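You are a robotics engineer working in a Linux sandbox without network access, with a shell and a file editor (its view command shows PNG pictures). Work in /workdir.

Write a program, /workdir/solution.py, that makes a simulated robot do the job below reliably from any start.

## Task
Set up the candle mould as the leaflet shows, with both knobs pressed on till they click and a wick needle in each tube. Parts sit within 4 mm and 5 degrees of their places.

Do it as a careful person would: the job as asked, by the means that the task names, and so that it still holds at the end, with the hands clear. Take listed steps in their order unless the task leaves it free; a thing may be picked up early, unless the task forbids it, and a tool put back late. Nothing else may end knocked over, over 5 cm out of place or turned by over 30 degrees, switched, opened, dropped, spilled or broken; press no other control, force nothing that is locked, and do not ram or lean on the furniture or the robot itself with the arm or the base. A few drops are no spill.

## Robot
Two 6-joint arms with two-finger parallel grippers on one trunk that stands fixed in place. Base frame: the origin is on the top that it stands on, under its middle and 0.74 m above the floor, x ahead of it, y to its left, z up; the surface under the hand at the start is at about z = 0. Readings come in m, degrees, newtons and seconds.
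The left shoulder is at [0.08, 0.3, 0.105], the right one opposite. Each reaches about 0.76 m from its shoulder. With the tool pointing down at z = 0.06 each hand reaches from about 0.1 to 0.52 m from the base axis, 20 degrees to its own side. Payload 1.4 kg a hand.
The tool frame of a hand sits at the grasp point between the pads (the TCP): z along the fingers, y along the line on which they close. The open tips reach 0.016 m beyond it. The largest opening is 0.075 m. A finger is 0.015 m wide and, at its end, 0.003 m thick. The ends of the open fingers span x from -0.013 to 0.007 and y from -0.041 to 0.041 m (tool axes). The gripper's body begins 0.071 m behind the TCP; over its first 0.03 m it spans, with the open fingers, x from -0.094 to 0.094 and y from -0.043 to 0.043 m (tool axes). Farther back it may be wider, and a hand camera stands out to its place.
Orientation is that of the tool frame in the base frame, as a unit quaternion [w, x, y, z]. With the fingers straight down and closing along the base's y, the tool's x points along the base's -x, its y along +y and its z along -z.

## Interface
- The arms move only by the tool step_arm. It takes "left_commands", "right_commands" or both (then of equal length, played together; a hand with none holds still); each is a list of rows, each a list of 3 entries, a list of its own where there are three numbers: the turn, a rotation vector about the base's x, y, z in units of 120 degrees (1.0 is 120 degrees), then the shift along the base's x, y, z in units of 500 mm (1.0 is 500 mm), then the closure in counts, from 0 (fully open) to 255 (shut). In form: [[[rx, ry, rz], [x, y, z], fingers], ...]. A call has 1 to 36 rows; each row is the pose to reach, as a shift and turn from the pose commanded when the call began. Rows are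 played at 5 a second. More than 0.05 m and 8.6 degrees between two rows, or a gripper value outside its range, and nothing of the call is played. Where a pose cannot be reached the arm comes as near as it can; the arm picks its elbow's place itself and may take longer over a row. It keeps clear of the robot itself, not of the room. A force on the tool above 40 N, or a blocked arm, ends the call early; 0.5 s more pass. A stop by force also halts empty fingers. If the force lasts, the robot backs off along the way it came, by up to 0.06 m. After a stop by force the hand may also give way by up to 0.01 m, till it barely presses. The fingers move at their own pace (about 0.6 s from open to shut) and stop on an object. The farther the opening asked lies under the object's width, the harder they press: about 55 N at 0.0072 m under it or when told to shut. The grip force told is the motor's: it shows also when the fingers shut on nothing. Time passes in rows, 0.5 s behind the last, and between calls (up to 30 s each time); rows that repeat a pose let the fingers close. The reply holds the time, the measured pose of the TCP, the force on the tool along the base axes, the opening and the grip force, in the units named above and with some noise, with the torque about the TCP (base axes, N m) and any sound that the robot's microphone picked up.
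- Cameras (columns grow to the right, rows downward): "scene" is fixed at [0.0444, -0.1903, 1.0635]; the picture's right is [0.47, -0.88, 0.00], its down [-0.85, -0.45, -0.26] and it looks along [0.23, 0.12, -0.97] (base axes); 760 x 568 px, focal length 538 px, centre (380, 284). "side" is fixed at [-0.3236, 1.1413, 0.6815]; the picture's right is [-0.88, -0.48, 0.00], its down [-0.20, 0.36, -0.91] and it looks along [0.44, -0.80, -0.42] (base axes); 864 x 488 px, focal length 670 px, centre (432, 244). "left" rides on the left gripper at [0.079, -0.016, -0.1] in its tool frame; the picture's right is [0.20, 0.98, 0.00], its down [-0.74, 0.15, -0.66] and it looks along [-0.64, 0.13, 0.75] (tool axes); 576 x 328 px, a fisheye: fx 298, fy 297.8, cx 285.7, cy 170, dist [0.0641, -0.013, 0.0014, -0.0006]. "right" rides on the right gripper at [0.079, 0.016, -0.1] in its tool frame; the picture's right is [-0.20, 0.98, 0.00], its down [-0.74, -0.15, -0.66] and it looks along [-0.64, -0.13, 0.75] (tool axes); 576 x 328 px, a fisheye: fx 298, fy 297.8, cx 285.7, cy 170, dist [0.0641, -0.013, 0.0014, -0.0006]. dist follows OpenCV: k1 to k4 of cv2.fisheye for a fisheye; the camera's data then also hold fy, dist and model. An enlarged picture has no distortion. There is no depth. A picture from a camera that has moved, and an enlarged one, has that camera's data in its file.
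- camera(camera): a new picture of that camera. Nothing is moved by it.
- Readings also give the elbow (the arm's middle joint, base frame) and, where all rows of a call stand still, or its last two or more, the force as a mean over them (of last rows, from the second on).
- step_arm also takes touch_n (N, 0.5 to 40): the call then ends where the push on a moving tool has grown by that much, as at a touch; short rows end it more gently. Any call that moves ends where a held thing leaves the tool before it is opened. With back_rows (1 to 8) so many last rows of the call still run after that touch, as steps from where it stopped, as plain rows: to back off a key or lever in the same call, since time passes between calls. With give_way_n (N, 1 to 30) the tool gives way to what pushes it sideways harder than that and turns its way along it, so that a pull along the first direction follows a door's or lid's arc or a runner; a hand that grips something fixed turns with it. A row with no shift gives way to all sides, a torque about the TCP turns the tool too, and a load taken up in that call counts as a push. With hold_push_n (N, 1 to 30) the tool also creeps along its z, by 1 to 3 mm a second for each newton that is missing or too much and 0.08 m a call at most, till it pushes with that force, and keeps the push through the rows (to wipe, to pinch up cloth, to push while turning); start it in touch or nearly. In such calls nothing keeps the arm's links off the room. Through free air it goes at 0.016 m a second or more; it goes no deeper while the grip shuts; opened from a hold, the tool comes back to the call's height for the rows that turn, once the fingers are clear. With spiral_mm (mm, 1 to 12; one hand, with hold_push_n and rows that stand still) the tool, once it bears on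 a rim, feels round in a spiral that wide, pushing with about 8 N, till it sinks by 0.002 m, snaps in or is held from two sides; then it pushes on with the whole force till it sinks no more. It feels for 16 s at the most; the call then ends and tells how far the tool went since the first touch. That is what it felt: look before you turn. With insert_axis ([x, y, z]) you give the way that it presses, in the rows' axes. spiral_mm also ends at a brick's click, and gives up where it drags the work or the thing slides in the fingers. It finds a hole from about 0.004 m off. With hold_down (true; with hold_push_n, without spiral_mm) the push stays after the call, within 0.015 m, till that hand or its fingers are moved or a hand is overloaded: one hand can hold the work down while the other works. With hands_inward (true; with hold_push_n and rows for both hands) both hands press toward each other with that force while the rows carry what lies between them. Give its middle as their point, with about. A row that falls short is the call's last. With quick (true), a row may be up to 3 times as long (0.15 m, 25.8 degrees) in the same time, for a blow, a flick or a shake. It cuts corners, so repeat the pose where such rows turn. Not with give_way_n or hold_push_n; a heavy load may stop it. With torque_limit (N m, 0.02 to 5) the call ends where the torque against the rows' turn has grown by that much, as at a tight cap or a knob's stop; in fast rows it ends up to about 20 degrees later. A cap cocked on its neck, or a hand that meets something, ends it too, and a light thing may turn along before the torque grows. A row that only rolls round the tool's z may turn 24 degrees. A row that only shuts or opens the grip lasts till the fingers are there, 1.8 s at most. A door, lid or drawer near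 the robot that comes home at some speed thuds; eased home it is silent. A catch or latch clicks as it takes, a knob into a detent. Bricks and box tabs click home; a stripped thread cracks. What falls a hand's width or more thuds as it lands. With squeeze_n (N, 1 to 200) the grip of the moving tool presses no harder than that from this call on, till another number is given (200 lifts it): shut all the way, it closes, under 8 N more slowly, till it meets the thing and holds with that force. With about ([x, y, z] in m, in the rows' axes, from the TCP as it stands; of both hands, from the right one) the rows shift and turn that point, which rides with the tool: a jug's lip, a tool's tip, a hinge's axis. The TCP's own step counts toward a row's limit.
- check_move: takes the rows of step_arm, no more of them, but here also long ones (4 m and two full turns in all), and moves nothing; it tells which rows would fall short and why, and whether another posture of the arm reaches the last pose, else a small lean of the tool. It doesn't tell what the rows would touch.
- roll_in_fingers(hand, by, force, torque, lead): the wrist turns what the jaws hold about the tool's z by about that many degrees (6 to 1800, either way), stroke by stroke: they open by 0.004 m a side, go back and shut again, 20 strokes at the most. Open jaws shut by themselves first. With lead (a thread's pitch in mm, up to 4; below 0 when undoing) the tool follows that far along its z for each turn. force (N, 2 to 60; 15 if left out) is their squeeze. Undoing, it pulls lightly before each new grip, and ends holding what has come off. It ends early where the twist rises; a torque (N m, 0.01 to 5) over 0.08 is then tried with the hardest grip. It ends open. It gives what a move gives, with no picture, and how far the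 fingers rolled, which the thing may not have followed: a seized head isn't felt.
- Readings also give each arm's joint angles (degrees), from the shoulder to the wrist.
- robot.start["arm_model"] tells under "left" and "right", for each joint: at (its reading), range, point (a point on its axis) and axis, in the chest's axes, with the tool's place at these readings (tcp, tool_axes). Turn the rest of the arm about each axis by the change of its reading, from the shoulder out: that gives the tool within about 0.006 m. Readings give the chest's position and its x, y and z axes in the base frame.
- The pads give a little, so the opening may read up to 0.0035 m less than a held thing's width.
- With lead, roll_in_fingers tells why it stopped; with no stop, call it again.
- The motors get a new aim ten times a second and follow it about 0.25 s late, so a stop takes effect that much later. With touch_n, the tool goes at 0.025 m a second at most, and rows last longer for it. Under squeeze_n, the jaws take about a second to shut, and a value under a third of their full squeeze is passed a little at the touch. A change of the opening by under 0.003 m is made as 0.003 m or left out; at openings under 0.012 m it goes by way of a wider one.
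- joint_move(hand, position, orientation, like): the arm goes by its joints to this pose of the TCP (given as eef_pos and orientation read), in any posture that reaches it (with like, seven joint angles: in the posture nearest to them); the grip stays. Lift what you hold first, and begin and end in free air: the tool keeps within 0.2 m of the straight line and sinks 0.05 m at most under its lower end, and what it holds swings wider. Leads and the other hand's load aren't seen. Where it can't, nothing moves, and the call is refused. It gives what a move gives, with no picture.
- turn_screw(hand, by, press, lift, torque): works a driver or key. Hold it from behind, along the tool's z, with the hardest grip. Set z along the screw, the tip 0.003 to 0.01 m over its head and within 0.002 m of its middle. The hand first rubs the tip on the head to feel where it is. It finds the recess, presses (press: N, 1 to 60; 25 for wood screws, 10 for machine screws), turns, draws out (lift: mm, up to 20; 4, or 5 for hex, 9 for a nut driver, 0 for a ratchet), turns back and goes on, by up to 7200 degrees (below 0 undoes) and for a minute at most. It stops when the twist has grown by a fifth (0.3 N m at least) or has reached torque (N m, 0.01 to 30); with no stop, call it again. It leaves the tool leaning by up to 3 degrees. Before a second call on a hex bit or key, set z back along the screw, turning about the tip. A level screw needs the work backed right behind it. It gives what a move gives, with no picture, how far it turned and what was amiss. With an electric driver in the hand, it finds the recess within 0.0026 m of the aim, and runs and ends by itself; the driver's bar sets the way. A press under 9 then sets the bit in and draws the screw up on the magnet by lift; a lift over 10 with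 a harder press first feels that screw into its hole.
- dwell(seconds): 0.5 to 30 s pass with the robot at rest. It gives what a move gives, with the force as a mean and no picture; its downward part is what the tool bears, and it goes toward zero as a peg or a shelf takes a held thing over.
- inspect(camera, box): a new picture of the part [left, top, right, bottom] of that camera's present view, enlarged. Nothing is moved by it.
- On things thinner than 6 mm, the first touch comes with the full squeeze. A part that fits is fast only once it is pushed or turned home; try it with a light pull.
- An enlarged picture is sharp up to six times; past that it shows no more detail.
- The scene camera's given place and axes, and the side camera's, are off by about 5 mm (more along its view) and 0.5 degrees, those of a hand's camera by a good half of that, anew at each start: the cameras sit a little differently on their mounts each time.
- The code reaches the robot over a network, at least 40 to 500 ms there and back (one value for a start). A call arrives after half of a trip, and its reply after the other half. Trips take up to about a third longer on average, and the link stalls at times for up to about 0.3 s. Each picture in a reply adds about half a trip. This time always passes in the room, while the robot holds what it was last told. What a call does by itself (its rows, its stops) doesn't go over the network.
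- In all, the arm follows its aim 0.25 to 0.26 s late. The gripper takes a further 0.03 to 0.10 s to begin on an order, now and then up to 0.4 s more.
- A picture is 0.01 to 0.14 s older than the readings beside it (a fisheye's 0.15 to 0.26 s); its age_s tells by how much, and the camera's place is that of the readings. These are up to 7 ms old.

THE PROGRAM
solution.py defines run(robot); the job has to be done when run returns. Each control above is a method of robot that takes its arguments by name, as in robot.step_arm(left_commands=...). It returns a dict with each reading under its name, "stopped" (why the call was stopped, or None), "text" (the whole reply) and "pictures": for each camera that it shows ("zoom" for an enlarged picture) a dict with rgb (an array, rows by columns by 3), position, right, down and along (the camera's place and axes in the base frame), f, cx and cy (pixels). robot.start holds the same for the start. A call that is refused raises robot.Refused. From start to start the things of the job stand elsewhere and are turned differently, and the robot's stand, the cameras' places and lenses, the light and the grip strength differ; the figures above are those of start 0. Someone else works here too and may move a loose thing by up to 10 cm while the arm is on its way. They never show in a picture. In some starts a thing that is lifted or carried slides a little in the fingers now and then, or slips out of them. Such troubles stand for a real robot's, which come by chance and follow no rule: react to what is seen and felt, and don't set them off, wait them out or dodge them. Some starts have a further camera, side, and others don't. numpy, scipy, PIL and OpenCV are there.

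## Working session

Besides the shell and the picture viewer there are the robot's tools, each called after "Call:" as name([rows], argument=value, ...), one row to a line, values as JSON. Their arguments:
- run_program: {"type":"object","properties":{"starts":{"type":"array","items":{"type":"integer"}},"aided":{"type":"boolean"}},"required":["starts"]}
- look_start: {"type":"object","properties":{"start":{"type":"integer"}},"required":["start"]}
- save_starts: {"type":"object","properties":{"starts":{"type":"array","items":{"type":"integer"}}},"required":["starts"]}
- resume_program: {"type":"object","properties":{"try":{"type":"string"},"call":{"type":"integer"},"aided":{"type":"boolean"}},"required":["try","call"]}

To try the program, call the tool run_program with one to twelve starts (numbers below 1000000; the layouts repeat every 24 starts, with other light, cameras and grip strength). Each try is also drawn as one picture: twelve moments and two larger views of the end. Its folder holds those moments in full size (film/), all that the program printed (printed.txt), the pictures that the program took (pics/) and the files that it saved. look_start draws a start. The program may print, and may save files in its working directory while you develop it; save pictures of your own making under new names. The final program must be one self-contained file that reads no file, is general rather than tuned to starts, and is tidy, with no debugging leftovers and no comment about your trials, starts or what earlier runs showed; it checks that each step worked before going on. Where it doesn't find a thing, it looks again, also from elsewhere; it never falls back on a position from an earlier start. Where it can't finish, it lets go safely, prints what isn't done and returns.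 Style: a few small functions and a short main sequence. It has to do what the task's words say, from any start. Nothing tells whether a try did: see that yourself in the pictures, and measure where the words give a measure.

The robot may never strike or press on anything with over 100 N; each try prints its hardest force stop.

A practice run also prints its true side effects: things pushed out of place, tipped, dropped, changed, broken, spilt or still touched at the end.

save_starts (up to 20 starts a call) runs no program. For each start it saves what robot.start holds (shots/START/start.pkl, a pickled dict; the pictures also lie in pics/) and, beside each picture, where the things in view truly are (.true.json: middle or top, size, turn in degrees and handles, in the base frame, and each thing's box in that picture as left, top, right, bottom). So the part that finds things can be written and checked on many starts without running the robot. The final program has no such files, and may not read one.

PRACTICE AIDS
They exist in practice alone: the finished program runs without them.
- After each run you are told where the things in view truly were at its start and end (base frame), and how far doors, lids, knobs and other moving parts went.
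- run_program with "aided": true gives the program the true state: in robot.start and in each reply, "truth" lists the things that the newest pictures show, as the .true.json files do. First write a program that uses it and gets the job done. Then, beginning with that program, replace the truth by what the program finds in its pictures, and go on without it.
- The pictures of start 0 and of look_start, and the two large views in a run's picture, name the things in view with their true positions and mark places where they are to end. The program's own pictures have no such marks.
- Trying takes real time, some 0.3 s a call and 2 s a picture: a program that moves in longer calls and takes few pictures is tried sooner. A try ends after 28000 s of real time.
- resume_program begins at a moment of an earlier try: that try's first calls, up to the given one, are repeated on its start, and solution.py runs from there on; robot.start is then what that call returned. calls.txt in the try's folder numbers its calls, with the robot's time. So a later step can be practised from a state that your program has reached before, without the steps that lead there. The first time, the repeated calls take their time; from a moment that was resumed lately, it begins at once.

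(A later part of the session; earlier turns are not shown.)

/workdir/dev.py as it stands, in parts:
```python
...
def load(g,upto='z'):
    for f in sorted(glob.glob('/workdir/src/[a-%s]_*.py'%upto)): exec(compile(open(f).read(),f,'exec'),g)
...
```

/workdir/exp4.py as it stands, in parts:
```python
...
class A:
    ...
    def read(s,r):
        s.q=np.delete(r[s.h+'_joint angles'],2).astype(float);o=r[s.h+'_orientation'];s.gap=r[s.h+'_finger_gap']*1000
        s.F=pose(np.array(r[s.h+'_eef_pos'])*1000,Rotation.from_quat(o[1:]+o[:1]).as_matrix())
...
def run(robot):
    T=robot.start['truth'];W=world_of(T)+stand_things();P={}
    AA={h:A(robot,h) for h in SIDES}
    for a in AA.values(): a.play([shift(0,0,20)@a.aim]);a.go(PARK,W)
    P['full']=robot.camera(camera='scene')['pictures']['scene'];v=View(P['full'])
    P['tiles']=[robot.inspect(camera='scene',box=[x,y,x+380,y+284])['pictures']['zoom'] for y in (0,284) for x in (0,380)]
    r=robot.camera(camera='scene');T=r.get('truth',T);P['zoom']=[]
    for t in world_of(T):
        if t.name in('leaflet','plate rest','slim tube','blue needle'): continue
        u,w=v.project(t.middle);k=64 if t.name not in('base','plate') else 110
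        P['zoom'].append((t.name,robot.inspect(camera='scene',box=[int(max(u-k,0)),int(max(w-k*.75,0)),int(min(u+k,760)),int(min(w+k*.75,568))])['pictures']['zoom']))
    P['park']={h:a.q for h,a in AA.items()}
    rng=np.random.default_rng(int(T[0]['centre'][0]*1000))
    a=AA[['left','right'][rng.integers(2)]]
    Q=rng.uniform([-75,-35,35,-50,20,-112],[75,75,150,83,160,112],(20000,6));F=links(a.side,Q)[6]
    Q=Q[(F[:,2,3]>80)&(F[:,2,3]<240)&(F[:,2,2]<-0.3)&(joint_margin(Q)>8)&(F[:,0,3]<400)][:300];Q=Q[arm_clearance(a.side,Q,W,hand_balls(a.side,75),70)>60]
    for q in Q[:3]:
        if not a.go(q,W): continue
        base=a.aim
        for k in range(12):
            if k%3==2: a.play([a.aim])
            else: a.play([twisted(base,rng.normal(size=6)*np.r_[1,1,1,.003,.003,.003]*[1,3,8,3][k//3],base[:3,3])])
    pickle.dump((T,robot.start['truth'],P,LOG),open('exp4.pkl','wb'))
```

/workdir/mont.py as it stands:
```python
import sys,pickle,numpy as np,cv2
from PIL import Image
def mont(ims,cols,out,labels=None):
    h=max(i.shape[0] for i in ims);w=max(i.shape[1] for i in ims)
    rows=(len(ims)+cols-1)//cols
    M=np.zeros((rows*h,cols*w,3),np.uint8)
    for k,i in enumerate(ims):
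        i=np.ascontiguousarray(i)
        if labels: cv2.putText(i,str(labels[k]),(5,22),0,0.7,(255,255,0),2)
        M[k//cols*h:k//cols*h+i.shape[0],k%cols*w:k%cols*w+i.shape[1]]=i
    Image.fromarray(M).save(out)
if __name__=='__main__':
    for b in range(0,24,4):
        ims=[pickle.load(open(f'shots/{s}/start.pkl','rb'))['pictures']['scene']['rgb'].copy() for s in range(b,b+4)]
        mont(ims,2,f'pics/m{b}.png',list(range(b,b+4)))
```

Call:
run_program(starts=[0,1,2,3,4,5,6,7,8,9,10,11], aided=true)

```text
start 0: the program ran to its end; ended at 13 s after 20 calls; force stops 0; side effects: none; picture: runs/008_start0/film.png
truly, at the start (base frame, m): rack plate middle [0.247, -0.036, 0.013], turned -76.0 degrees; slim mould tube middle [0.308, 0.392, 0.067], turned -90.0 degrees; blue wick needle middle [0.346, -0.13, 0.062], turned -90.0 degrees; slim mould tube middle [0.308, 0.328, 0.067], turned -90.0 degrees; blue wick needle middle [0.346, -0.194, 0.062], turned -90.0 degrees; thick mould tube middle [0.392, 0.475, 0.015], turned -58.0 degrees; red wick needle middle [0.192, -0.257, 0.011], turned 68.0 degrees; thick mould tube middle [0.396, 0.104, 0.016], turned -176.0 degrees; red wick needle middle [0.252, -0.268, 0.011], turned -160.0 degrees; black knob middle [0.235, 0.196, 0.015], turned 159.0 degrees; black knob middle [0.113, 0.11, 0.015], turned -138.0 degrees; candle mould leaflet middle [0.562, 0.001, 0.133], turned -82.0 degrees
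truly, at the end (base frame, m): rack plate middle [0.247, -0.036, 0.013], turned -76.0 degrees; slim mould tube middle [0.308, 0.392, 0.067], turned -90.0 degrees; blue wick needle middle [0.346, -0.13, 0.062], turned -90.0 degrees; slim mould tube middle [0.308, 0.328, 0.067], turned -90.0 degrees; blue wick needle middle [0.346, -0.194, 0.062], turned -90.0 degrees; thick mould tube middle [0.392, 0.475, 0.015], turned -58.0 degrees; red wick needle middle [0.192, -0.257, 0.011], turned 68.0 degrees; thick mould tube middle [0.396, 0.104, 0.016], turned -176.0 degrees; red wick needle middle [0.252, -0.268, 0.011], turned -160.0 degrees; black knob middle [0.235, 0.196, 0.015], turned 159.0 degrees; black knob middle [0.113, 0.11, 0.015], turned -138.0 degrees

start 1: the program ran to its end; ended at 15 s after 20 calls; force stops 0; side effects: none; picture: runs/008_start1/film.png
truly, at the start (base frame, m): rack plate middle [0.149, -0.117, 0.006], turned 120.0 degrees; slim mould tube middle [0.308, 0.192, 0.067], turned -90.0 degrees; blue wick needle middle [0.346, -0.33, 0.062], turned -90.0 degrees; slim mould tube middle [0.308, 0.128, 0.067], turned -90.0 degrees; blue wick needle middle [0.346, -0.394, 0.062], turned -90.0 degrees; thick mould tube middle [0.216, 0.194, 0.016], turned -18.0 degrees; red wick needle middle [0.183, -0.427, 0.011], turned -107.0 degrees; thick mould tube middle [0.279, 0.075, 0.015], turned -98.0 degrees; red wick needle middle [0.291, -0.531, 0.011], turned 80.0 degrees; black knob middle [0.42, -0.089, 0.015], turned -10.0 degrees; black knob middle [0.382, -0.24, 0.015], turned -151.0 degrees; candle mould leaflet middle [0.588, -0.234, 0.133], turned -80.0 degrees
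truly, at the end (base frame, m): rack plate middle [0.149, -0.117, 0.006], turned 120.0 degrees; slim mould tube middle [0.308, 0.192, 0.067], turned -90.0 degrees; blue wick needle middle [0.346, -0.33, 0.062], turned -90.0 degrees; slim mould tube middle [0.308, 0.128, 0.067], turned -90.0 degrees; blue wick needle middle [0.346, -0.394, 0.062], turned -90.0 degrees; thick mould tube middle [0.216, 0.194, 0.016], turned -18.0 degrees; red wick needle middle [0.183, -0.427, 0.011], turned -107.0 degrees; thick mould tube middle [0.279, 0.075, 0.015], turned -98.0 degrees; red wick needle middle [0.291, -0.531, 0.011], turned 80.0 degrees; black knob middle [0.42, -0.089, 0.015], turned -10.0 degrees; black knob middle [0.382, -0.24, 0.015], turned -151.0 degrees

start 2: the program ran to its end; ended at 13 s after 20 calls; force stops 0; side effects: none; picture: runs/008_start2/film.png
truly, at the start (base frame, m): rack plate middle [0.184, 0.064, 0.013], turned 123.0 degrees; slim mould tube middle [0.308, 0.392, 0.067], turned -90.0 degrees; blue wick needle middle [0.346, -0.13, 0.062], turned -90.0 degrees; slim mould tube middle [0.308, 0.328, 0.067], turned -90.0 degrees; blue wick needle middle [0.346, -0.194, 0.062], turned -90.0 degrees; thick mould tube middle [0.314, 0.469, 0.016], turned 108.0 degrees; red wick needle middle [0.09, -0.104, 0.011], turned -108.0 degrees; thick mould tube middle [0.471, 0.166, 0.015], turned 70.0 degrees; red wick needle middle [0.368, -0.273, 0.011], turned -130.0 degrees; black knob middle [0.421, -0.015, 0.015], turned -132.0 degrees; black knob middle [0.42, 0.041, 0.015], turned -102.0 degrees; candle mould leaflet middle [0.599, 0.008, 0.133], turned -101.0 degrees
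truly, at the end (base frame, m): rack plate middle [0.184, 0.064, 0.013], turned 123.0 degrees; slim mould tube middle [0.308, 0.392, 0.067], turned -90.0 degrees; blue wick needle middle [0.346, -0.13, 0.062], turned -90.0 degrees; slim mould tube middle [0.308, 0.328, 0.067], turned -90.0 degrees; blue wick needle middle [0.346, -0.194, 0.062], turned -90.0 degrees; thick mould tube middle [0.314, 0.469, 0.016], turned 108.0 degrees; red wick needle middle [0.09, -0.104, 0.011], turned -108.0 degrees; thick mould tube middle [0.471, 0.166, 0.015], turned 70.0 degrees; red wick needle middle [0.368, -0.273, 0.011], turned -130.0 degrees; black knob middle [0.421, -0.015, 0.015], turned -132.0 degrees; black knob middle [0.42, 0.041, 0.015], turned -102.0 degrees

start 3: the program ran to its end; ended at 23 s after 20 calls; force stops 0; side effects: none; picture: runs/008_start3/film.png
truly, at the start (base frame, m): rack plate middle [0.228, 0.1, 0.018], turned -90.0 degrees; slim mould tube middle [0.308, 0.392, 0.067], turned -90.0 degrees; blue wick needle middle [0.346, -0.13, 0.062], turned -90.0 degrees; slim mould tube middle [0.308, 0.328, 0.067], turned -90.0 degrees; blue wick needle middle [0.346, -0.194, 0.062], turned -90.0 degrees; thick mould tube middle [0.335, 0.262, 0.016], turned 90.0 degrees; red wick needle middle [0.299, -0.059, 0.011], turned -110.0 degrees; thick mould tube middle [0.458, 0.2, 0.016], turned -175.0 degrees; red wick needle middle [0.52, -0.204, 0.011], turned -116.0 degrees; black knob middle [0.147, 0.164, 0.015], turned 153.0 degrees; black knob middle [0.463, -0.038, 0.015], turned 3.0 degrees; candle mould leaflet middle [0.633, 0.134, 0.133], turned -90.0 degrees
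truly, at the end (base frame, m): rack plate middle [0.228, 0.1, 0.018], turned -90.0 degrees; slim mould tube middle [0.308, 0.392, 0.067], turned -90.0 degrees; blue wick needle middle [0.346, -0.13, 0.062], turned -90.0 degrees; slim mould tube middle [0.308, 0.328, 0.067], turned -90.0 degrees; blue wick needle middle [0.346, -0.194, 0.062], turned -90.0 degrees; thick mould tube middle [0.335, 0.262, 0.016], turned 90.0 degrees; red wick needle middle [0.299, -0.059, 0.011], turned -110.0 degrees; thick mould tube middle [0.458, 0.2, 0.016], turned -175.0 degrees; red wick needle middle [0.52, -0.204, 0.011], turned -116.0 degrees; black knob middle [0.147, 0.164, 0.015], turned 153.0 degrees; black knob middle [0.463, -0.038, 0.015], turned 3.0 degrees

start 4: the program ran to its end; ended at 21 s after 20 calls; force stops 0; side effects: none; picture: runs/008_start4/film.png
truly, at the start (base frame, m): rack plate middle [0.405, 0.146, 0.012], turned -79.0 degrees; slim mould tube middle [0.308, 0.392, 0.067], turned -90.0 degrees; blue wick needle middle [0.346, -0.13, 0.062], turned -90.0 degrees; slim mould tube middle [0.308, 0.328, 0.067], turned -90.0 degrees; blue wick needle middle [0.346, -0.194, 0.062], turned -90.0 degrees; thick mould tube middle [0.228, 0.441, 0.016], turned -9.0 degrees; red wick needle middle [0.243, -0.272, 0.011], turned 164.0 degrees; thick mould tube middle [0.149, 0.181, 0.016], turned -155.0 degrees; red wick needle middle [0.152, 0.033, 0.011], turned -98.0 degrees; black knob middle [0.107, -0.03, 0.015], turned 136.0 degrees; black knob middle [0.214, -0.026, 0.015], turned 125.0 degrees; candle mould leaflet middle [0.61, 0.229, 0.133], turned -102.0 degrees
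truly, at the end (base frame, m): rack plate middle [0.405, 0.146, 0.012], turned -79.0 degrees; slim mould tube middle [0.308, 0.392, 0.067], turned -90.0 degrees; blue wick needle middle [0.346, -0.13, 0.062], turned -90.0 degrees; slim mould tube middle [0.308, 0.328, 0.067], turned -90.0 degrees; blue wick needle middle [0.346, -0.194, 0.062], turned -90.0 degrees; thick mould tube middle [0.228, 0.441, 0.016], turned -9.0 degrees; red wick needle middle [0.243, -0.272, 0.011], turned 164.0 degrees; thick mould tube middle [0.149, 0.181, 0.016], turned -155.0 degrees; red wick needle middle [0.152, 0.033, 0.011], turned -98.0 degrees; black knob middle [0.107, -0.03, 0.015], turned 136.0 degrees; black knob middle [0.214, -0.026, 0.015], turned 125.0 degrees

start 5: the program ran to its end; ended at 17 s after 20 calls; force stops 0; side effects: none; picture: runs/008_start5/film.png
truly, at the start (base frame, m): rack plate middle [0.175, 0.156, 0.013], turned 94.0 degrees; slim mould tube middle [0.308, 0.392, 0.067], turned -90.0 degrees; blue wick needle middle [0.346, -0.13, 0.062], turned -90.0 degrees; slim mould tube middle [0.308, 0.328, 0.067], turned -90.0 degrees; blue wick needle middle [0.346, -0.194, 0.062], turned -90.0 degrees; thick mould tube middle [0.27, 0.137, 0.025], turned -28.0 degrees; red wick needle middle [0.274, -0.301, 0.011], turned 102.0 degrees; thick mould tube middle [0.404, 0.275, 0.015], turned -82.0 degrees; red wick needle middle [0.426, -0.013, 0.011], turned -166.0 degrees; black knob middle [0.394, 0.179, 0.015], turned 126.0 degrees; black knob middle [0.167, -0.056, 0.015], turned 101.0 degrees; candle mould leaflet middle [0.618, 0.087, 0.133], turned -87.0 degrees
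truly, at the end (base frame, m): rack plate middle [0.175, 0.156, 0.013], turned 94.0 degrees; slim mould tube middle [0.308, 0.392, 0.067], turned -90.0 degrees; blue wick needle middle [0.346, -0.13, 0.062], turned -90.0 degrees; slim mould tube middle [0.308, 0.328, 0.067], turned -90.0 degrees; blue wick needle middle [0.346, -0.194, 0.062], turned -90.0 degrees; thick mould tube middle [0.27, 0.137, 0.025], turned -28.0 degrees; red wick needle middle [0.274, -0.301, 0.011], turned 102.0 degrees; thick mould tube middle [0.404, 0.275, 0.015], turned -82.0 degrees; red wick needle middle [0.426, -0.013, 0.011], turned -166.0 degrees; black knob middle [0.394, 0.179, 0.015], turned 126.0 degrees; black knob middle [0.167, -0.056, 0.015], turned 101.0 degrees

start 6: the program ran to its end; ended at 20 s after 20 calls; force stops 0; side effects: none; picture: runs/008_start6/film.png
truly, at the start (base frame, m): rack plate middle [0.129, -0.112, 0.006], turned 8.0 degrees; slim mould tube middle [0.308, 0.092, 0.067], turned -90.0 degrees; blue wick needle middle [0.346, -0.43, 0.062], turned -90.0 degrees; slim mould tube middle [0.308, 0.028, 0.067], turned -90.0 degrees; blue wick needle middle [0.346, -0.494, 0.062], turned -90.0 degrees; thick mould tube middle [0.522, 0.033, 0.016], turned 125.0 degrees; red wick needle middle [0.467, -0.264, 0.011], turned 41.0 degrees; thick mould tube middle [0.428, -0.128, 0.016], turned 73.0 degrees; red wick needle middle [0.178, -0.503, 0.011], turned -79.0 degrees; black knob middle [0.241, -0.3, 0.015], turned -112.0 degrees; black knob middle [0.254, -0.388, 0.015], turned -34.0 degrees; candle mould leaflet middle [0.639, -0.214, 0.133], turned -91.0 degrees
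truly, at the end (base frame, m): rack plate middle [0.129, -0.112, 0.006], turned 8.0 degrees; slim mould tube middle [0.308, 0.092, 0.067], turned -90.0 degrees; blue wick needle middle [0.346, -0.43, 0.062], turned -90.0 degrees; slim mould tube middle [0.308, 0.028, 0.067], turned -90.0 degrees; blue wick needle middle [0.346, -0.494, 0.062], turned -90.0 degrees; thick mould tube middle [0.522, 0.033, 0.016], turned 125.0 degrees; red wick needle middle [0.467, -0.264, 0.011], turned 41.0 degrees; thick mould tube middle [0.428, -0.128, 0.016], turned 73.0 degrees; red wick needle middle [0.178, -0.503, 0.011], turned -79.0 degrees; black knob middle [0.241, -0.3, 0.015], turned -112.0 degrees; black knob middle [0.254, -0.388, 0.015], turned -34.0 degrees

start 7: the program ran to its end; ended at 18 s after 20 calls; force stops 0; side effects: none; picture: runs/008_start7/film.png
truly, at the start (base frame, m): rack plate middle [0.176, 0.083, 0.014], turned 107.0 degrees; slim mould tube middle [0.308, 0.392, 0.067], turned -90.0 degrees; blue wick needle middle [0.346, -0.13, 0.062], turned -90.0 degrees; slim mould tube middle [0.308, 0.328, 0.067], turned -90.0 degrees; blue wick needle middle [0.346, -0.194, 0.062], turned -90.0 degrees; thick mould tube middle [0.231, 0.443, 0.016], turned -170.0 degrees; red wick needle middle [0.462, -0.055, 0.011], turned 45.0 degrees; thick mould tube middle [0.435, 0.082, 0.015], turned 140.0 degrees; red wick needle middle [0.52, 0.004, 0.011], turned -177.0 degrees; black knob middle [0.425, -0.281, 0.015], turned -16.0 degrees; black knob middle [0.145, -0.196, 0.015], turned 165.0 degrees; candle mould leaflet middle [0.633, 0.048, 0.133], turned -90.0 degrees
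truly, at the end (base frame, m): rack plate middle [0.176, 0.083, 0.014], turned 107.0 degrees; slim mould tube middle [0.308, 0.392, 0.067], turned -90.0 degrees; blue wick needle middle [0.346, -0.13, 0.062], turned -90.0 degrees; slim mould tube middle [0.308, 0.328, 0.067], turned -90.0 degrees; blue wick needle middle [0.346, -0.194, 0.062], turned -90.0 degrees; thick mould tube middle [0.231, 0.443, 0.016], turned -170.0 degrees; red wick needle middle [0.462, -0.055, 0.011], turned 45.0 degrees; thick mould tube middle [0.435, 0.082, 0.015], turned 140.0 degrees; red wick needle middle [0.52, 0.004, 0.011], turned -177.0 degrees; black knob middle [0.425, -0.281, 0.015], turned -16.0 degrees; black knob middle [0.145, -0.196, 0.015], turned 165.0 degrees

start 8: the program ran to its end; ended at 13 s after 20 calls; force stops 0; side effects: none; picture: runs/008_start8/film.png
truly, at the start (base frame, m): rack plate middle [0.175, 0.363, 0.006], turned 77.0 degrees; slim mould tube middle [0.308, 0.492, 0.067], turned -90.0 degrees; blue wick needle middle [0.346, -0.03, 0.062], turned -90.0 degrees; slim mould tube middle [0.308, 0.428, 0.067], turned -90.0 degrees; blue wick needle middle [0.346, -0.094, 0.062], turned -90.0 degrees; thick mould tube middle [0.294, 0.565, 0.016], turned -89.0 degrees; red wick needle middle [0.453, 0.233, 0.011], turned -28.0 degrees; thick mould tube middle [0.419, 0.354, 0.015], turned -26.0 degrees; red wick needle middle [0.239, 0.041, 0.011], turned 71.0 degrees; black knob middle [0.276, 0.181, 0.015], turned -94.0 degrees; black knob middle [0.434, 0.063, 0.015], turned -77.0 degrees
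truly, at the end (base frame, m): rack plate middle [0.175, 0.363, 0.006], turned 77.0 degrees; slim mould tube middle [0.308, 0.492, 0.067], turned -90.0 degrees; blue wick needle middle [0.346, -0.03, 0.062], turned -90.0 degrees; slim mould tube middle [0.308, 0.428, 0.067], turned -90.0 degrees; blue wick needle middle [0.346, -0.094, 0.062], turned -90.0 degrees; thick mould tube middle [0.294, 0.565, 0.016], turned -89.0 degrees; red wick needle middle [0.453, 0.233, 0.011], turned -28.0 degrees; thick mould tube middle [0.419, 0.354, 0.015], turned -26.0 degrees; red wick needle middle [0.239, 0.041, 0.011], turned 71.0 degrees; black knob middle [0.276, 0.181, 0.015], turned -94.0 degrees; black knob middle [0.434, 0.063, 0.015], turned -77.0 degrees

start 9: the program ran to its end; ended at 21 s after 20 calls; force stops 0; side effects: none; picture: runs/008_start9/film.png
truly, at the start (base frame, m): rack plate middle [0.169, -0.006, 0.006], turned -116.0 degrees; slim mould tube middle [0.308, 0.192, 0.067], turned -90.0 degrees; blue wick needle middle [0.346, -0.33, 0.062], turned -90.0 degrees; slim mould tube middle [0.308, 0.128, 0.067], turned -90.0 degrees; blue wick needle middle [0.346, -0.394, 0.062], turned -90.0 degrees; thick mould tube middle [0.383, 0.067, 0.016], turned 101.0 degrees; red wick needle middle [0.413, -0.211, 0.015], turned 71.0 degrees; thick mould tube middle [0.47, 0.193, 0.015], turned 140.0 degrees; red wick needle middle [0.231, -0.363, 0.011], turned -100.0 degrees; black knob middle [0.522, -0.407, 0.015], turned 155.0 degrees; black knob middle [0.134, -0.172, 0.015], turned 5.0 degrees
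truly, at the end (base frame, m): rack plate middle [0.169, -0.006, 0.006], turned -116.0 degrees; slim mould tube middle [0.308, 0.192, 0.067], turned -90.0 degrees; blue wick needle middle [0.346, -0.33, 0.062], turned -90.0 degrees; slim mould tube middle [0.308, 0.128, 0.067], turned -90.0 degrees; blue wick needle middle [0.346, -0.394, 0.062], turned -90.0 degrees; thick mould tube middle [0.383, 0.067, 0.016], turned 101.0 degrees; red wick needle middle [0.413, -0.211, 0.015], turned 71.0 degrees; thick mould tube middle [0.47, 0.193, 0.015], turned 140.0 degrees; red wick needle middle [0.231, -0.363, 0.011], turned -100.0 degrees; black knob middle [0.522, -0.407, 0.015], turned 155.0 degrees; black knob middle [0.134, -0.172, 0.015], turned 5.0 degrees

start 10: the program ran to its end; ended at 18 s after 20 calls; force stops 0; side effects: none; picture: runs/008_start10/film.png
truly, at the start (base frame, m): rack plate middle [0.262, 0.109, 0.015], turned -89.0 degrees; slim mould tube middle [0.308, 0.492, 0.067], turned -90.0 degrees; blue wick needle middle [0.346, -0.03, 0.062], turned -90.0 degrees; slim mould tube middle [0.308, 0.428, 0.067], turned -90.0 degrees; blue wick needle middle [0.346, -0.094, 0.062], turned -90.0 degrees; thick mould tube middle [0.243, 0.563, 0.016], turned 18.0 degrees; red wick needle middle [0.079, 0.146, 0.011], turned 115.0 degrees; thick mould tube middle [0.486, 0.207, 0.016], turned -176.0 degrees; red wick needle middle [0.531, 0.118, 0.045], turned 53.0 degrees; black knob middle [0.143, 0.075, 0.015], turned -148.0 degrees; black knob middle [0.332, -0.218, 0.015], turned -33.0 degrees; candle mould leaflet middle [0.622, 0.124, 0.133], turned -104.0 degrees
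truly, at the end (base frame, m): rack plate middle [0.262, 0.109, 0.015], turned -89.0 degrees; slim mould tube middle [0.308, 0.492, 0.067], turned -90.0 degrees; blue wick needle middle [0.346, -0.03, 0.062], turned -90.0 degrees; slim mould tube middle [0.308, 0.428, 0.067], turned -90.0 degrees; blue wick needle middle [0.346, -0.094, 0.062], turned -90.0 degrees; thick mould tube middle [0.243, 0.563, 0.016], turned 18.0 degrees; red wick needle middle [0.079, 0.146, 0.011], turned 115.0 degrees; thick mould tube middle [0.486, 0.207, 0.016], turned -176.0 degrees; red wick needle middle [0.531, 0.118, 0.045], turned 53.0 degrees; black knob middle [0.143, 0.075, 0.015], turned -148.0 degrees; black knob middle [0.332, -0.218, 0.015], turned -33.0 degrees

start 11: the program ran to its end; ended at 17 s after 20 calls; force stops 0; side effects: none; picture: runs/008_start11/film.png
truly, at the start (base frame, m): rack plate middle [0.183, 0.48, 0.006], turned 117.0 degrees; slim mould tube middle [0.308, 0.492, 0.067], turned -90.0 degrees; blue wick needle middle [0.346, -0.03, 0.062], turned -90.0 degrees; slim mould tube middle [0.308, 0.428, 0.067], turned -90.0 degrees; blue wick needle middle [0.346, -0.094, 0.062], turned -90.0 degrees; thick mould tube middle [0.475, 0.412, 0.015], turned -11.0 degrees; red wick needle middle [0.208, -0.211, 0.011], turned -60.0 degrees; thick mould tube middle [0.471, 0.062, 0.016], turned 86.0 degrees; red wick needle middle [0.2, -0.009, 0.011], turned -73.0 degrees; black knob middle [0.428, 0.127, 0.015], turned -104.0 degrees; black knob middle [0.245, 0.055, 0.015], turned 159.0 degrees
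truly, at the end (base frame, m): rack plate middle [0.183, 0.48, 0.006], turned 117.0 degrees; slim mould tube middle [0.308, 0.492, 0.067], turned -90.0 degrees; blue wick needle middle [0.346, -0.03, 0.062], turned -90.0 degrees; slim mould tube middle [0.308, 0.428, 0.067], turned -90.0 degrees; blue wick needle middle [0.346, -0.094, 0.062], turned -90.0 degrees; thick mould tube middle [0.475, 0.412, 0.015], turned -11.0 degrees; red wick needle middle [0.208, -0.211, 0.011], turned -60.0 degrees; thick mould tube middle [0.471, 0.062, 0.016], turned 86.0 degrees; red wick needle middle [0.2, -0.009, 0.011], turned -73.0 degrees; black knob middle [0.428, 0.127, 0.015], turned -104.0 degrees; black knob middle [0.245, 0.055, 0.015], turned 159.0 degrees
```

Call:
run_program(starts=[12,13,14,15,16,17,18,19,20,21,22,23], aided=true)

```text
start 12: the program ran to its end; ended at 19 s after 20 calls; force stops 0; side effects: none; picture: runs/009_start12/film.png
truly, at the start (base frame, m): rack plate middle [0.226, 0.12, 0.018], turned 91.0 degrees; slim mould tube middle [0.308, 0.442, 0.067], turned -90.0 degrees; blue wick needle middle [0.346, -0.08, 0.062], turned -90.0 degrees; slim mould tube middle [0.308, 0.378, 0.067], turned -90.0 degrees; blue wick needle middle [0.346, -0.144, 0.062], turned -90.0 degrees; thick mould tube middle [0.25, 0.449, 0.015], turned -26.0 degrees; red wick needle middle [0.164, -0.098, 0.011], turned -23.0 degrees; thick mould tube middle [0.38, 0.321, 0.015], turned -81.0 degrees; red wick needle middle [0.572, -0.09, 0.011], turned 33.0 degrees; black knob middle [0.187, 0.279, 0.015], turned 45.0 degrees; black knob middle [0.431, 0.045, 0.015], turned 107.0 degrees; candle mould leaflet middle [0.61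, 0.238, 0.133], turned -80.0 degrees
truly, at the end (base frame, m): rack plate middle [0.226, 0.12, 0.018], turned 91.0 degrees; slim mould tube middle [0.308, 0.442, 0.067], turned -90.0 degrees; blue wick needle middle [0.346, -0.08, 0.062], turned -90.0 degrees; slim mould tube middle [0.308, 0.378, 0.067], turned -90.0 degrees; blue wick needle middle [0.346, -0.144, 0.062], turned -90.0 degrees; thick mould tube middle [0.25, 0.449, 0.015], turned -26.0 degrees; red wick needle middle [0.164, -0.098, 0.011], turned -23.0 degrees; thick mould tube middle [0.38, 0.321, 0.015], turned -81.0 degrees; red wick needle middle [0.572, -0.09, 0.011], turned 33.0 degrees; black knob middle [0.187, 0.279, 0.015], turned 45.0 degrees; black knob middle [0.431, 0.045, 0.015], turned 107.0 degrees

start 13: the program ran to its end; ended at 17 s after 20 calls; force stops 0; side effects: none; picture: runs/009_start13/film.png
truly, at the start (base frame, m): rack plate middle [0.415, 0.139, 0.006], turned 90.0 degrees; slim mould tube middle [0.258, 0.442, 0.067], turned -90.0 degrees; blue wick needle middle [0.296, -0.08, 0.062], turned -90.0 degrees; slim mould tube middle [0.258, 0.378, 0.067], turned -90.0 degrees; blue wick needle middle [0.296, -0.144, 0.062], turned -90.0 degrees; thick mould tube middle [0.223, 0.321, 0.015], turned 91.0 degrees; red wick needle middle [0.246, -0.237, 0.011], turned -119.0 degrees; thick mould tube middle [0.178, 0.453, 0.016], turned -165.0 degrees; red wick needle middle [0.496, -0.174, 0.011], turned 146.0 degrees; black knob middle [0.156, 0.007, 0.015], turned 74.0 degrees; black knob middle [0.157, -0.15, 0.015], turned -68.0 degrees; candle mould leaflet middle [0.577, 0.164, 0.133], turned -89.0 degrees
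truly, at the end (base frame, m): rack plate middle [0.415, 0.139, 0.006], turned 90.0 degrees; slim mould tube middle [0.258, 0.442, 0.067], turned -90.0 degrees; blue wick needle middle [0.296, -0.08, 0.062], turned -90.0 degrees; slim mould tube middle [0.258, 0.378, 0.067], turned -90.0 degrees; blue wick needle middle [0.296, -0.144, 0.062], turned -90.0 degrees; thick mould tube middle [0.223, 0.321, 0.015], turned 91.0 degrees; red wick needle middle [0.246, -0.237, 0.011], turned -119.0 degrees; thick mould tube middle [0.178, 0.453, 0.016], turned -165.0 degrees; red wick needle middle [0.496, -0.174, 0.011], turned 146.0 degrees; black knob middle [0.156, 0.007, 0.015], turned 74.0 degrees; black knob middle [0.157, -0.15, 0.015], turned -68.0 degrees

start 14: the program ran to its end; ended at 17 s after 20 calls; force stops 0; side effects: none; picture: runs/009_start14/film.png
truly, at the start (base frame, m): rack plate middle [0.154, 0.035, 0.006], turned -70.0 degrees; slim mould tube middle [0.308, 0.392, 0.067], turned -90.0 degrees; blue wick needle middle [0.346, -0.13, 0.062], turned -90.0 degrees; slim mould tube middle [0.308, 0.328, 0.067], turned -90.0 degrees; blue wick needle middle [0.346, -0.194, 0.062], turned -90.0 degrees; thick mould tube middle [0.469, 0.461, 0.015], turned -41.0 degrees; red wick needle middle [0.492, -0.189, 0.011], turned 57.0 degrees; thick mould tube middle [0.271, 0.537, 0.016], turned -85.0 degrees; red wick needle middle [0.259, -0.167, 0.011], turned -22.0 degrees; black knob middle [0.497, -0.121, 0.015], turned -70.0 degrees; black knob middle [0.448, 0.144, 0.015], turned -79.0 degrees; candle mould leaflet middle [0.63, 0.152, 0.133], turned -83.0 degrees
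truly, at the end (base frame, m): rack plate middle [0.154, 0.035, 0.006], turned -70.0 degrees; slim mould tube middle [0.308, 0.392, 0.067], turned -90.0 degrees; blue wick needle middle [0.346, -0.13, 0.062], turned -90.0 degrees; slim mould tube middle [0.308, 0.328, 0.067], turned -90.0 degrees; blue wick needle middle [0.346, -0.194, 0.062], turned -90.0 degrees; thick mould tube middle [0.469, 0.461, 0.015], turned -41.0 degrees; red wick needle middle [0.492, -0.189, 0.011], turned 57.0 degrees; thick mould tube middle [0.271, 0.537, 0.016], turned -85.0 degrees; red wick needle middle [0.259, -0.167, 0.011], turned -22.0 degrees; black knob middle [0.497, -0.121, 0.015], turned -70.0 degrees; black knob middle [0.448, 0.144, 0.015], turned -79.0 degrees

start 15: the program ran to its end; ended at 24 s after 20 calls; force stops 0; side effects: none; picture: runs/009_start15/film.png
truly, at the start (base frame, m): rack plate middle [0.152, 0.23, 0.006], turned 93.0 degrees; slim mould tube middle [0.308, 0.342, 0.067], turned -90.0 degrees; blue wick needle middle [0.346, -0.18, 0.062], turned -90.0 degrees; slim mould tube middle [0.308, 0.278, 0.067], turned -90.0 degrees; blue wick needle middle [0.346, -0.244, 0.062], turned -90.0 degrees; thick mould tube middle [0.454, 0.436, 0.016], turned -140.0 degrees; red wick needle middle [0.598, -0.274, 0.011], turned -96.0 degrees; thick mould tube middle [0.31, 0.41, 0.016], turned -102.0 degrees; red wick needle middle [0.228, -0.268, 0.011], turned 24.0 degrees; black knob middle [0.475, -0.281, 0.015], turned -71.0 degrees; black knob middle [0.229, -0.119, 0.015], turned 140.0 degrees; candle mould leaflet middle [0.613, 0.081, 0.133], turned -102.0 degrees
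truly, at the end (base frame, m): rack plate middle [0.152, 0.23, 0.006], turned 93.0 degrees; slim mould tube middle [0.308, 0.342, 0.067], turned -90.0 degrees; blue wick needle middle [0.346, -0.18, 0.062], turned -90.0 degrees; slim mould tube middle [0.308, 0.278, 0.067], turned -90.0 degrees; blue wick needle middle [0.346, -0.244, 0.062], turned -90.0 degrees; thick mould tube middle [0.454, 0.436, 0.016], turned -140.0 degrees; red wick needle middle [0.598, -0.274, 0.011], turned -96.0 degrees; thick mould tube middle [0.31, 0.41, 0.016], turned -102.0 degrees; red wick needle middle [0.228, -0.268, 0.011], turned 24.0 degrees; black knob middle [0.475, -0.281, 0.015], turned -71.0 degrees; black knob middle [0.229, -0.119, 0.015], turned 140.0 degrees

start 16: the program ran to its end; ended at 22 s after 20 calls; force stops 0; side effects: none; picture: runs/009_start16/film.png
truly, at the start (base frame, m): rack plate middle [0.174, -0.031, 0.006], turned 103.0 degrees; slim mould tube middle [0.308, 0.392, 0.067], turned -90.0 degrees; blue wick needle middle [0.346, -0.13, 0.062], turned -90.0 degrees; slim mould tube middle [0.308, 0.328, 0.067], turned -90.0 degrees; blue wick needle middle [0.346, -0.194, 0.062], turned -90.0 degrees; thick mould tube middle [0.215, 0.304, 0.016], turned 118.0 degrees; red wick needle middle [0.374, 0.19, 0.02], turned 31.0 degrees; thick mould tube middle [0.462, 0.341, 0.015], turned -147.0 degrees; red wick needle middle [0.386, 0.041, 0.019], turned 71.0 degrees; black knob middle [0.271, -0.197, 0.015], turned -63.0 degrees; black knob middle [0.529, -0.065, 0.015], turned 51.0 degrees; candle mould leaflet middle [0.614, 0.194, 0.133], turned -83.0 degrees
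truly, at the end (base frame, m): rack plate middle [0.174, -0.031, 0.006], turned 103.0 degrees; slim mould tube middle [0.308, 0.392, 0.067], turned -90.0 degrees; blue wick needle middle [0.346, -0.13, 0.062], turned -90.0 degrees; slim mould tube middle [0.308, 0.328, 0.067], turned -90.0 degrees; blue wick needle middle [0.346, -0.194, 0.062], turned -90.0 degrees; thick mould tube middle [0.215, 0.304, 0.016], turned 118.0 degrees; red wick needle middle [0.374, 0.19, 0.02], turned 31.0 degrees; thick mould tube middle [0.462, 0.341, 0.015], turned -147.0 degrees; red wick needle middle [0.386, 0.041, 0.019], turned 71.0 degrees; black knob middle [0.271, -0.197, 0.015], turned -63.0 degrees; black knob middle [0.529, -0.065, 0.015], turned 51.0 degrees

start 17: the program ran to its end; ended at 18 s after 20 calls; force stops 0; side effects: none; picture: runs/009_start17/film.png
truly, at the start (base frame, m): rack plate middle [0.134, -0.065, 0.006], turned -95.0 degrees; slim mould tube middle [0.308, 0.442, 0.067], turned -90.0 degrees; blue wick needle middle [0.346, -0.08, 0.062], turned -90.0 degrees; slim mould tube middle [0.308, 0.378, 0.067], turned -90.0 degrees; blue wick needle middle [0.346, -0.144, 0.062], turned -90.0 degrees; thick mould tube middle [0.498, 0.458, 0.016], turned 19.0 degrees; red wick needle middle [0.273, -0.019, 0.015], turned -54.0 degrees; thick mould tube middle [0.275, 0.112, 0.015], turned 1.0 degrees; red wick needle middle [0.432, -0.248, 0.011], turned 103.0 degrees; black knob middle [0.512, -0.1, 0.015], turned 30.0 degrees; black knob middle [0.133, 0.145, 0.015], turned -62.0 degrees; candle mould leaflet middle [0.588, 0.171, 0.133], turned -100.0 degrees
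truly, at the end (base frame, m): rack plate middle [0.134, -0.065, 0.006], turned -95.0 degrees; slim mould tube middle [0.308, 0.442, 0.067], turned -90.0 degrees; blue wick needle middle [0.346, -0.08, 0.062], turned -90.0 degrees; slim mould tube middle [0.308, 0.378, 0.067], turned -90.0 degrees; blue wick needle middle [0.346, -0.144, 0.062], turned -90.0 degrees; thick mould tube middle [0.498, 0.458, 0.016], turned 19.0 degrees; red wick needle middle [0.273, -0.019, 0.015], turned -54.0 degrees; thick mould tube middle [0.275, 0.112, 0.015], turned 1.0 degrees; red wick needle middle [0.432, -0.248, 0.011], turned 103.0 degrees; black knob middle [0.512, -0.1, 0.015], turned 30.0 degrees; black knob middle [0.133, 0.145, 0.015], turned -62.0 degrees

start 18: the program ran to its end; ended at 24 s after 20 calls; force stops 0; side effects: none; picture: runs/009_start18/film.png
truly, at the start (base frame, m): rack plate middle [0.154, 0.157, 0.006], turned 89.0 degrees; slim mould tube middle [0.308, 0.392, 0.067], turned -90.0 degrees; blue wick needle middle [0.346, -0.13, 0.062], turned -90.0 degrees; slim mould tube middle [0.308, 0.328, 0.067], turned -90.0 degrees; blue wick needle middle [0.346, -0.194, 0.062], turned -90.0 degrees; thick mould tube middle [0.436, 0.46, 0.016], turned -139.0 degrees; red wick needle middle [0.065, -0.102, 0.011], turned -95.0 degrees; thick mould tube middle [0.415, 0.319, 0.059], turned 8.0 degrees; red wick needle middle [0.335, -0.049, 0.019], turned -43.0 degrees; black knob middle [0.199, -0.125, 0.015], turned -168.0 degrees; black knob middle [0.424, 0.083, 0.015], turned -148.0 degrees; candle mould leaflet middle [0.628, 0.083, 0.133], turned -98.0 degrees
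truly, at the end (base frame, m): rack plate middle [0.154, 0.157, 0.006], turned 89.0 degrees; slim mould tube middle [0.308, 0.392, 0.067], turned -90.0 degrees; blue wick needle middle [0.346, -0.13, 0.062], turned -90.0 degrees; slim mould tube middle [0.308, 0.328, 0.067], turned -90.0 degrees; blue wick needle middle [0.346, -0.194, 0.062], turned -90.0 degrees; thick mould tube middle [0.436, 0.46, 0.016], turned -139.0 degrees; red wick needle middle [0.065, -0.102, 0.011], turned -95.0 degrees; thick mould tube middle [0.415, 0.319, 0.059], turned 8.0 degrees; red wick needle middle [0.335, -0.049, 0.019], turned -43.0 degrees; black knob middle [0.199, -0.125, 0.015], turned -168.0 degrees; black knob middle [0.424, 0.083, 0.015], turned -148.0 degrees

start 19: the program ran to its end; ended at 15 s after 20 calls; force stops 0; side effects: none; picture: runs/009_start19/film.png
truly, at the start (base frame, m): rack plate middle [0.228, 0.2, 0.018], turned -90.0 degrees; slim mould tube middle [0.308, 0.492, 0.067], turned -90.0 degrees; blue wick needle middle [0.346, -0.03, 0.062], turned -90.0 degrees; slim mould tube middle [0.308, 0.428, 0.067], turned -90.0 degrees; blue wick needle middle [0.346, -0.094, 0.062], turned -90.0 degrees; thick mould tube middle [0.205, 0.366, 0.016], turned -56.0 degrees; red wick needle middle [0.441, 0.119, 0.011], turned 128.0 degrees; thick mould tube middle [0.311, 0.57, 0.015], turned -61.0 degrees; red wick needle middle [0.255, -0.032, 0.011], turned -145.0 degrees; black knob middle [0.473, -0.048, 0.015], turned 170.0 degrees; black knob middle [0.318, -0.189, 0.015], turned -122.0 degrees; candle mould leaflet middle [0.635, 0.248, 0.133], turned -96.0 degrees
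truly, at the end (base frame, m): rack plate middle [0.228, 0.2, 0.018], turned -90.0 degrees; slim mould tube middle [0.308, 0.492, 0.067], turned -90.0 degrees; blue wick needle middle [0.346, -0.03, 0.062], turned -90.0 degrees; slim mould tube middle [0.308, 0.428, 0.067], turned -90.0 degrees; blue wick needle middle [0.346, -0.094, 0.062], turned -90.0 degrees; thick mould tube middle [0.205, 0.366, 0.016], turned -56.0 degrees; red wick needle middle [0.441, 0.119, 0.011], turned 128.0 degrees; thick mould tube middle [0.311, 0.57, 0.015], turned -61.0 degrees; red wick needle middle [0.255, -0.032, 0.011], turned -145.0 degrees; black knob middle [0.473, -0.048, 0.015], turned 170.0 degrees; black knob middle [0.318, -0.189, 0.015], turned -122.0 degrees

start 20: the program ran to its end; ended at 14 s after 20 calls; force stops 0; side effects: none; picture: runs/009_start20/film.png
truly, at the start (base frame, m): rack plate middle [0.435, 0.062, 0.006], turned 92.0 degrees; slim mould tube middle [0.308, 0.392, 0.067], turned -90.0 degrees; blue wick needle middle [0.346, -0.13, 0.062], turned -90.0 degrees; slim mould tube middle [0.308, 0.328, 0.067], turned -90.0 degrees; blue wick needle middle [0.346, -0.194, 0.062], turned -90.0 degrees; thick mould tube middle [0.438, 0.342, 0.016], turned 175.0 degrees; red wick needle middle [0.168, 0.091, 0.011], turned -6.0 degrees; thick mould tube middle [0.218, 0.232, 0.016], turned -12.0 degrees; red wick needle middle [0.236, -0.291, 0.011], turned 174.0 degrees; black knob middle [0.247, -0.157, 0.015], turned 3.0 degrees; black knob middle [0.523, -0.091, 0.015], turned -160.0 degrees; candle mould leaflet middle [0.625, 0.183, 0.133], turned -83.0 degrees
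truly, at the end (base frame, m): rack plate middle [0.435, 0.062, 0.006], turned 92.0 degrees; slim mould tube middle [0.308, 0.392, 0.067], turned -90.0 degrees; blue wick needle middle [0.346, -0.13, 0.062], turned -90.0 degrees; slim mould tube middle [0.308, 0.328, 0.067], turned -90.0 degrees; blue wick needle middle [0.346, -0.194, 0.062], turned -90.0 degrees; thick mould tube middle [0.438, 0.342, 0.016], turned 175.0 degrees; red wick needle middle [0.168, 0.091, 0.011], turned -6.0 degrees; thick mould tube middle [0.218, 0.232, 0.016], turned -12.0 degrees; red wick needle middle [0.236, -0.291, 0.011], turned 174.0 degrees; black knob middle [0.247, -0.157, 0.015], turned 3.0 degrees; black knob middle [0.523, -0.091, 0.015], turned -160.0 degrees

start 21: the program ran to its end; ended at 13 s after 20 calls; force stops 0; side effects: none; picture: runs/009_start21/film.png
truly, at the start (base frame, m): rack plate middle [0.204, 0.148, 0.018], turned -74.0 degrees; slim mould tube middle [0.308, 0.492, 0.067], turned -90.0 degrees; blue wick needle middle [0.346, -0.03, 0.062], turned -90.0 degrees; slim mould tube middle [0.308, 0.428, 0.067], turned -90.0 degrees; blue wick needle middle [0.346, -0.094, 0.062], turned -90.0 degrees; thick mould tube middle [0.447, 0.375, 0.015], turned 168.0 degrees; red wick needle middle [0.38, -0.188, 0.011], turned -92.0 degrees; thick mould tube middle [0.405, 0.358, 0.015], turned 162.0 degrees; red wick needle middle [0.129, -0.015, 0.011], turned 96.0 degrees; black knob middle [0.612, -0.009, 0.015], turned -140.0 degrees; black knob middle [0.416, 0.122, 0.015], turned -115.0 degrees; candle mould leaflet middle [0.612, 0.27, 0.133], turned -93.0 degrees
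truly, at the end (base frame, m): rack plate middle [0.204, 0.148, 0.018], turned -74.0 degrees; slim mould tube middle [0.308, 0.492, 0.067], turned -90.0 degrees; blue wick needle middle [0.346, -0.03, 0.062], turned -90.0 degrees; slim mould tube middle [0.308, 0.428, 0.067], turned -90.0 degrees; blue wick needle middle [0.346, -0.094, 0.062], turned -90.0 degrees; thick mould tube middle [0.447, 0.375, 0.015], turned 168.0 degrees; red wick needle middle [0.38, -0.188, 0.011], turned -92.0 degrees; thick mould tube middle [0.405, 0.358, 0.015], turned 162.0 degrees; red wick needle middle [0.129, -0.015, 0.011], turned 96.0 degrees; black knob middle [0.612, -0.009, 0.015], turned -140.0 degrees; black knob middle [0.416, 0.122, 0.015], turned -115.0 degrees

start 22: the program ran to its end; ended at 16 s after 20 calls; force stops 0; side effects: none; picture: runs/009_start22/film.png
truly, at the start (base frame, m): rack plate middle [0.422, 0.226, 0.006], turned 86.0 degrees; slim mould tube middle [0.308, 0.492, 0.067], turned -90.0 degrees; blue wick needle middle [0.346, -0.03, 0.062], turned -90.0 degrees; slim mould tube middle [0.308, 0.428, 0.067], turned -90.0 degrees; blue wick needle middle [0.346, -0.094, 0.062], turned -90.0 degrees; thick mould tube middle [0.228, 0.357, 0.016], turned 82.0 degrees; red wick needle middle [0.245, -0.214, 0.011], turned -167.0 degrees; thick mould tube middle [0.331, 0.56, 0.016], turned -108.0 degrees; red wick needle middle [0.551, -0.184, 0.011], turned 115.0 degrees; black knob middle [0.41, 0.061, 0.015], turned -48.0 degrees; black knob middle [0.288, 0.004, 0.015], turned 150.0 degrees
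truly, at the end (base frame, m): rack plate middle [0.422, 0.226, 0.006], turned 86.0 degrees; slim mould tube middle [0.308, 0.492, 0.067], turned -90.0 degrees; blue wick needle middle [0.346, -0.03, 0.062], turned -90.0 degrees; slim mould tube middle [0.308, 0.428, 0.067], turned -90.0 degrees; blue wick needle middle [0.346, -0.094, 0.062], turned -90.0 degrees; thick mould tube middle [0.228, 0.357, 0.016], turned 82.0 degrees; red wick needle middle [0.245, -0.214, 0.011], turned -167.0 degrees; thick mould tube middle [0.331, 0.56, 0.016], turned -108.0 degrees; red wick needle middle [0.551, -0.184, 0.011], turned 115.0 degrees; black knob middle [0.41, 0.061, 0.015], turned -48.0 degrees; black knob middle [0.288, 0.004, 0.015], turned 150.0 degrees

start 23: the program ran to its end; ended at 13 s after 20 calls; force stops 0; side effects: none; picture: runs/009_start23/film.png
truly, at the start (base frame, m): rack plate middle [0.418, 0.315, 0.011], turned -75.0 degrees; slim mould tube middle [0.308, 0.592, 0.067], turned -90.0 degrees; blue wick needle middle [0.346, 0.07, 0.062], turned -90.0 degrees; slim mould tube middle [0.308, 0.528, 0.067], turned -90.0 degrees; blue wick needle middle [0.346, 0.006, 0.062], turned -90.0 degrees; thick mould tube middle [0.442, 0.539, 0.016], turned 35.0 degrees; red wick needle middle [0.178, -0.063, 0.011], turned -45.0 degrees; thick mould tube middle [0.137, 0.397, 0.016], turned 24.0 degrees; red wick needle middle [0.488, -0.086, 0.011], turned -31.0 degrees; black knob middle [0.202, 0.197, 0.015], turned -109.0 degrees; black knob middle [0.146, 0.076, 0.015], turned -101.0 degrees
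truly, at the end (base frame, m): rack plate middle [0.418, 0.315, 0.011], turned -75.0 degrees; slim mould tube middle [0.308, 0.592, 0.067], turned -90.0 degrees; blue wick needle middle [0.346, 0.07, 0.062], turned -90.0 degrees; slim mould tube middle [0.308, 0.528, 0.067], turned -90.0 degrees; blue wick needle middle [0.346, 0.006, 0.062], turned -90.0 degrees; thick mould tube middle [0.442, 0.539, 0.016], turned 35.0 degrees; red wick needle middle [0.178, -0.063, 0.011], turned -45.0 degrees; thick mould tube middle [0.137, 0.397, 0.016], turned 24.0 degrees; red wick needle middle [0.488, -0.086, 0.011], turned -31.0 degrees; black knob middle [0.202, 0.197, 0.015], turned -109.0 degrees; black knob middle [0.146, 0.076, 0.015], turned -101.0 degrees
```

```bash
cd /workdir && du -sh runs; df -h . | tail -1; cat > fr.py <<'E'
from dev import *;load(globals())
from km import torques
rows=[]
for f in sorted(glob.glob('runs/00[89]*/exp4.pkl'),key=lambda f:int(f.split('start')[1].split('/')[0])):
    T,T0,P,L=pickle.load(open(f,'rb'));prev={}
    for side,path,q,force,t in L:
        if side in prev: rows.append((int(f.split('start')[1].split('/')[0]),side,path,q,prev[side],force))
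        prev[side]=(path[-1],q)
pickle.dump(rows,open('track.pkl','wb'))
for r in rows[:45]:
    if r[0]==0: print(r[1],len(r[2]),'dcmd',r[2][-1]-r[4][0],'dq',r[3]-r[4][1],'err',r[2][-1]-r[3],r[5])
E
python fr.py
```

```text
1.3G	runs
/dev/vda        252G  2.9G   79G   4% /
-1 23 dcmd [-88.4  -30.56  14.43 -25.07   0.2   -0.4 ] dq [-88.4 -30.   14.  -24.3   0.   -0.4] err [ 0.  -0.3  0.1 -0.5  0.2 -0. ] [0.6, 0.5, -0.1]
1 23 dcmd [-88.4  -31.5   16.86 -26.86   0.3    0.3 ] dq [-88.2 -30.8  15.8 -25.8   0.7   0.2] err [-0.3 -0.2  0.4 -0.5 -0.4  0.1] [0.1, -0.9, 0.6]
```

```bash
cd /workdir && python - <<'E'
s=open('exp4.py').read()
a=s.index("    P['full']");b=s.index("    rng=")
s=s[:a]+s[b:]
s=s.replace("70)>60","50)>45").replace("Q[:3]","Q[:10]").replace("exp4.pkl","exp5.pkl")
open('exp5.py','w').write(s)
E
cat src/[a-c]_*.py exp5.py > solution.py
```

```text
(no output)
```

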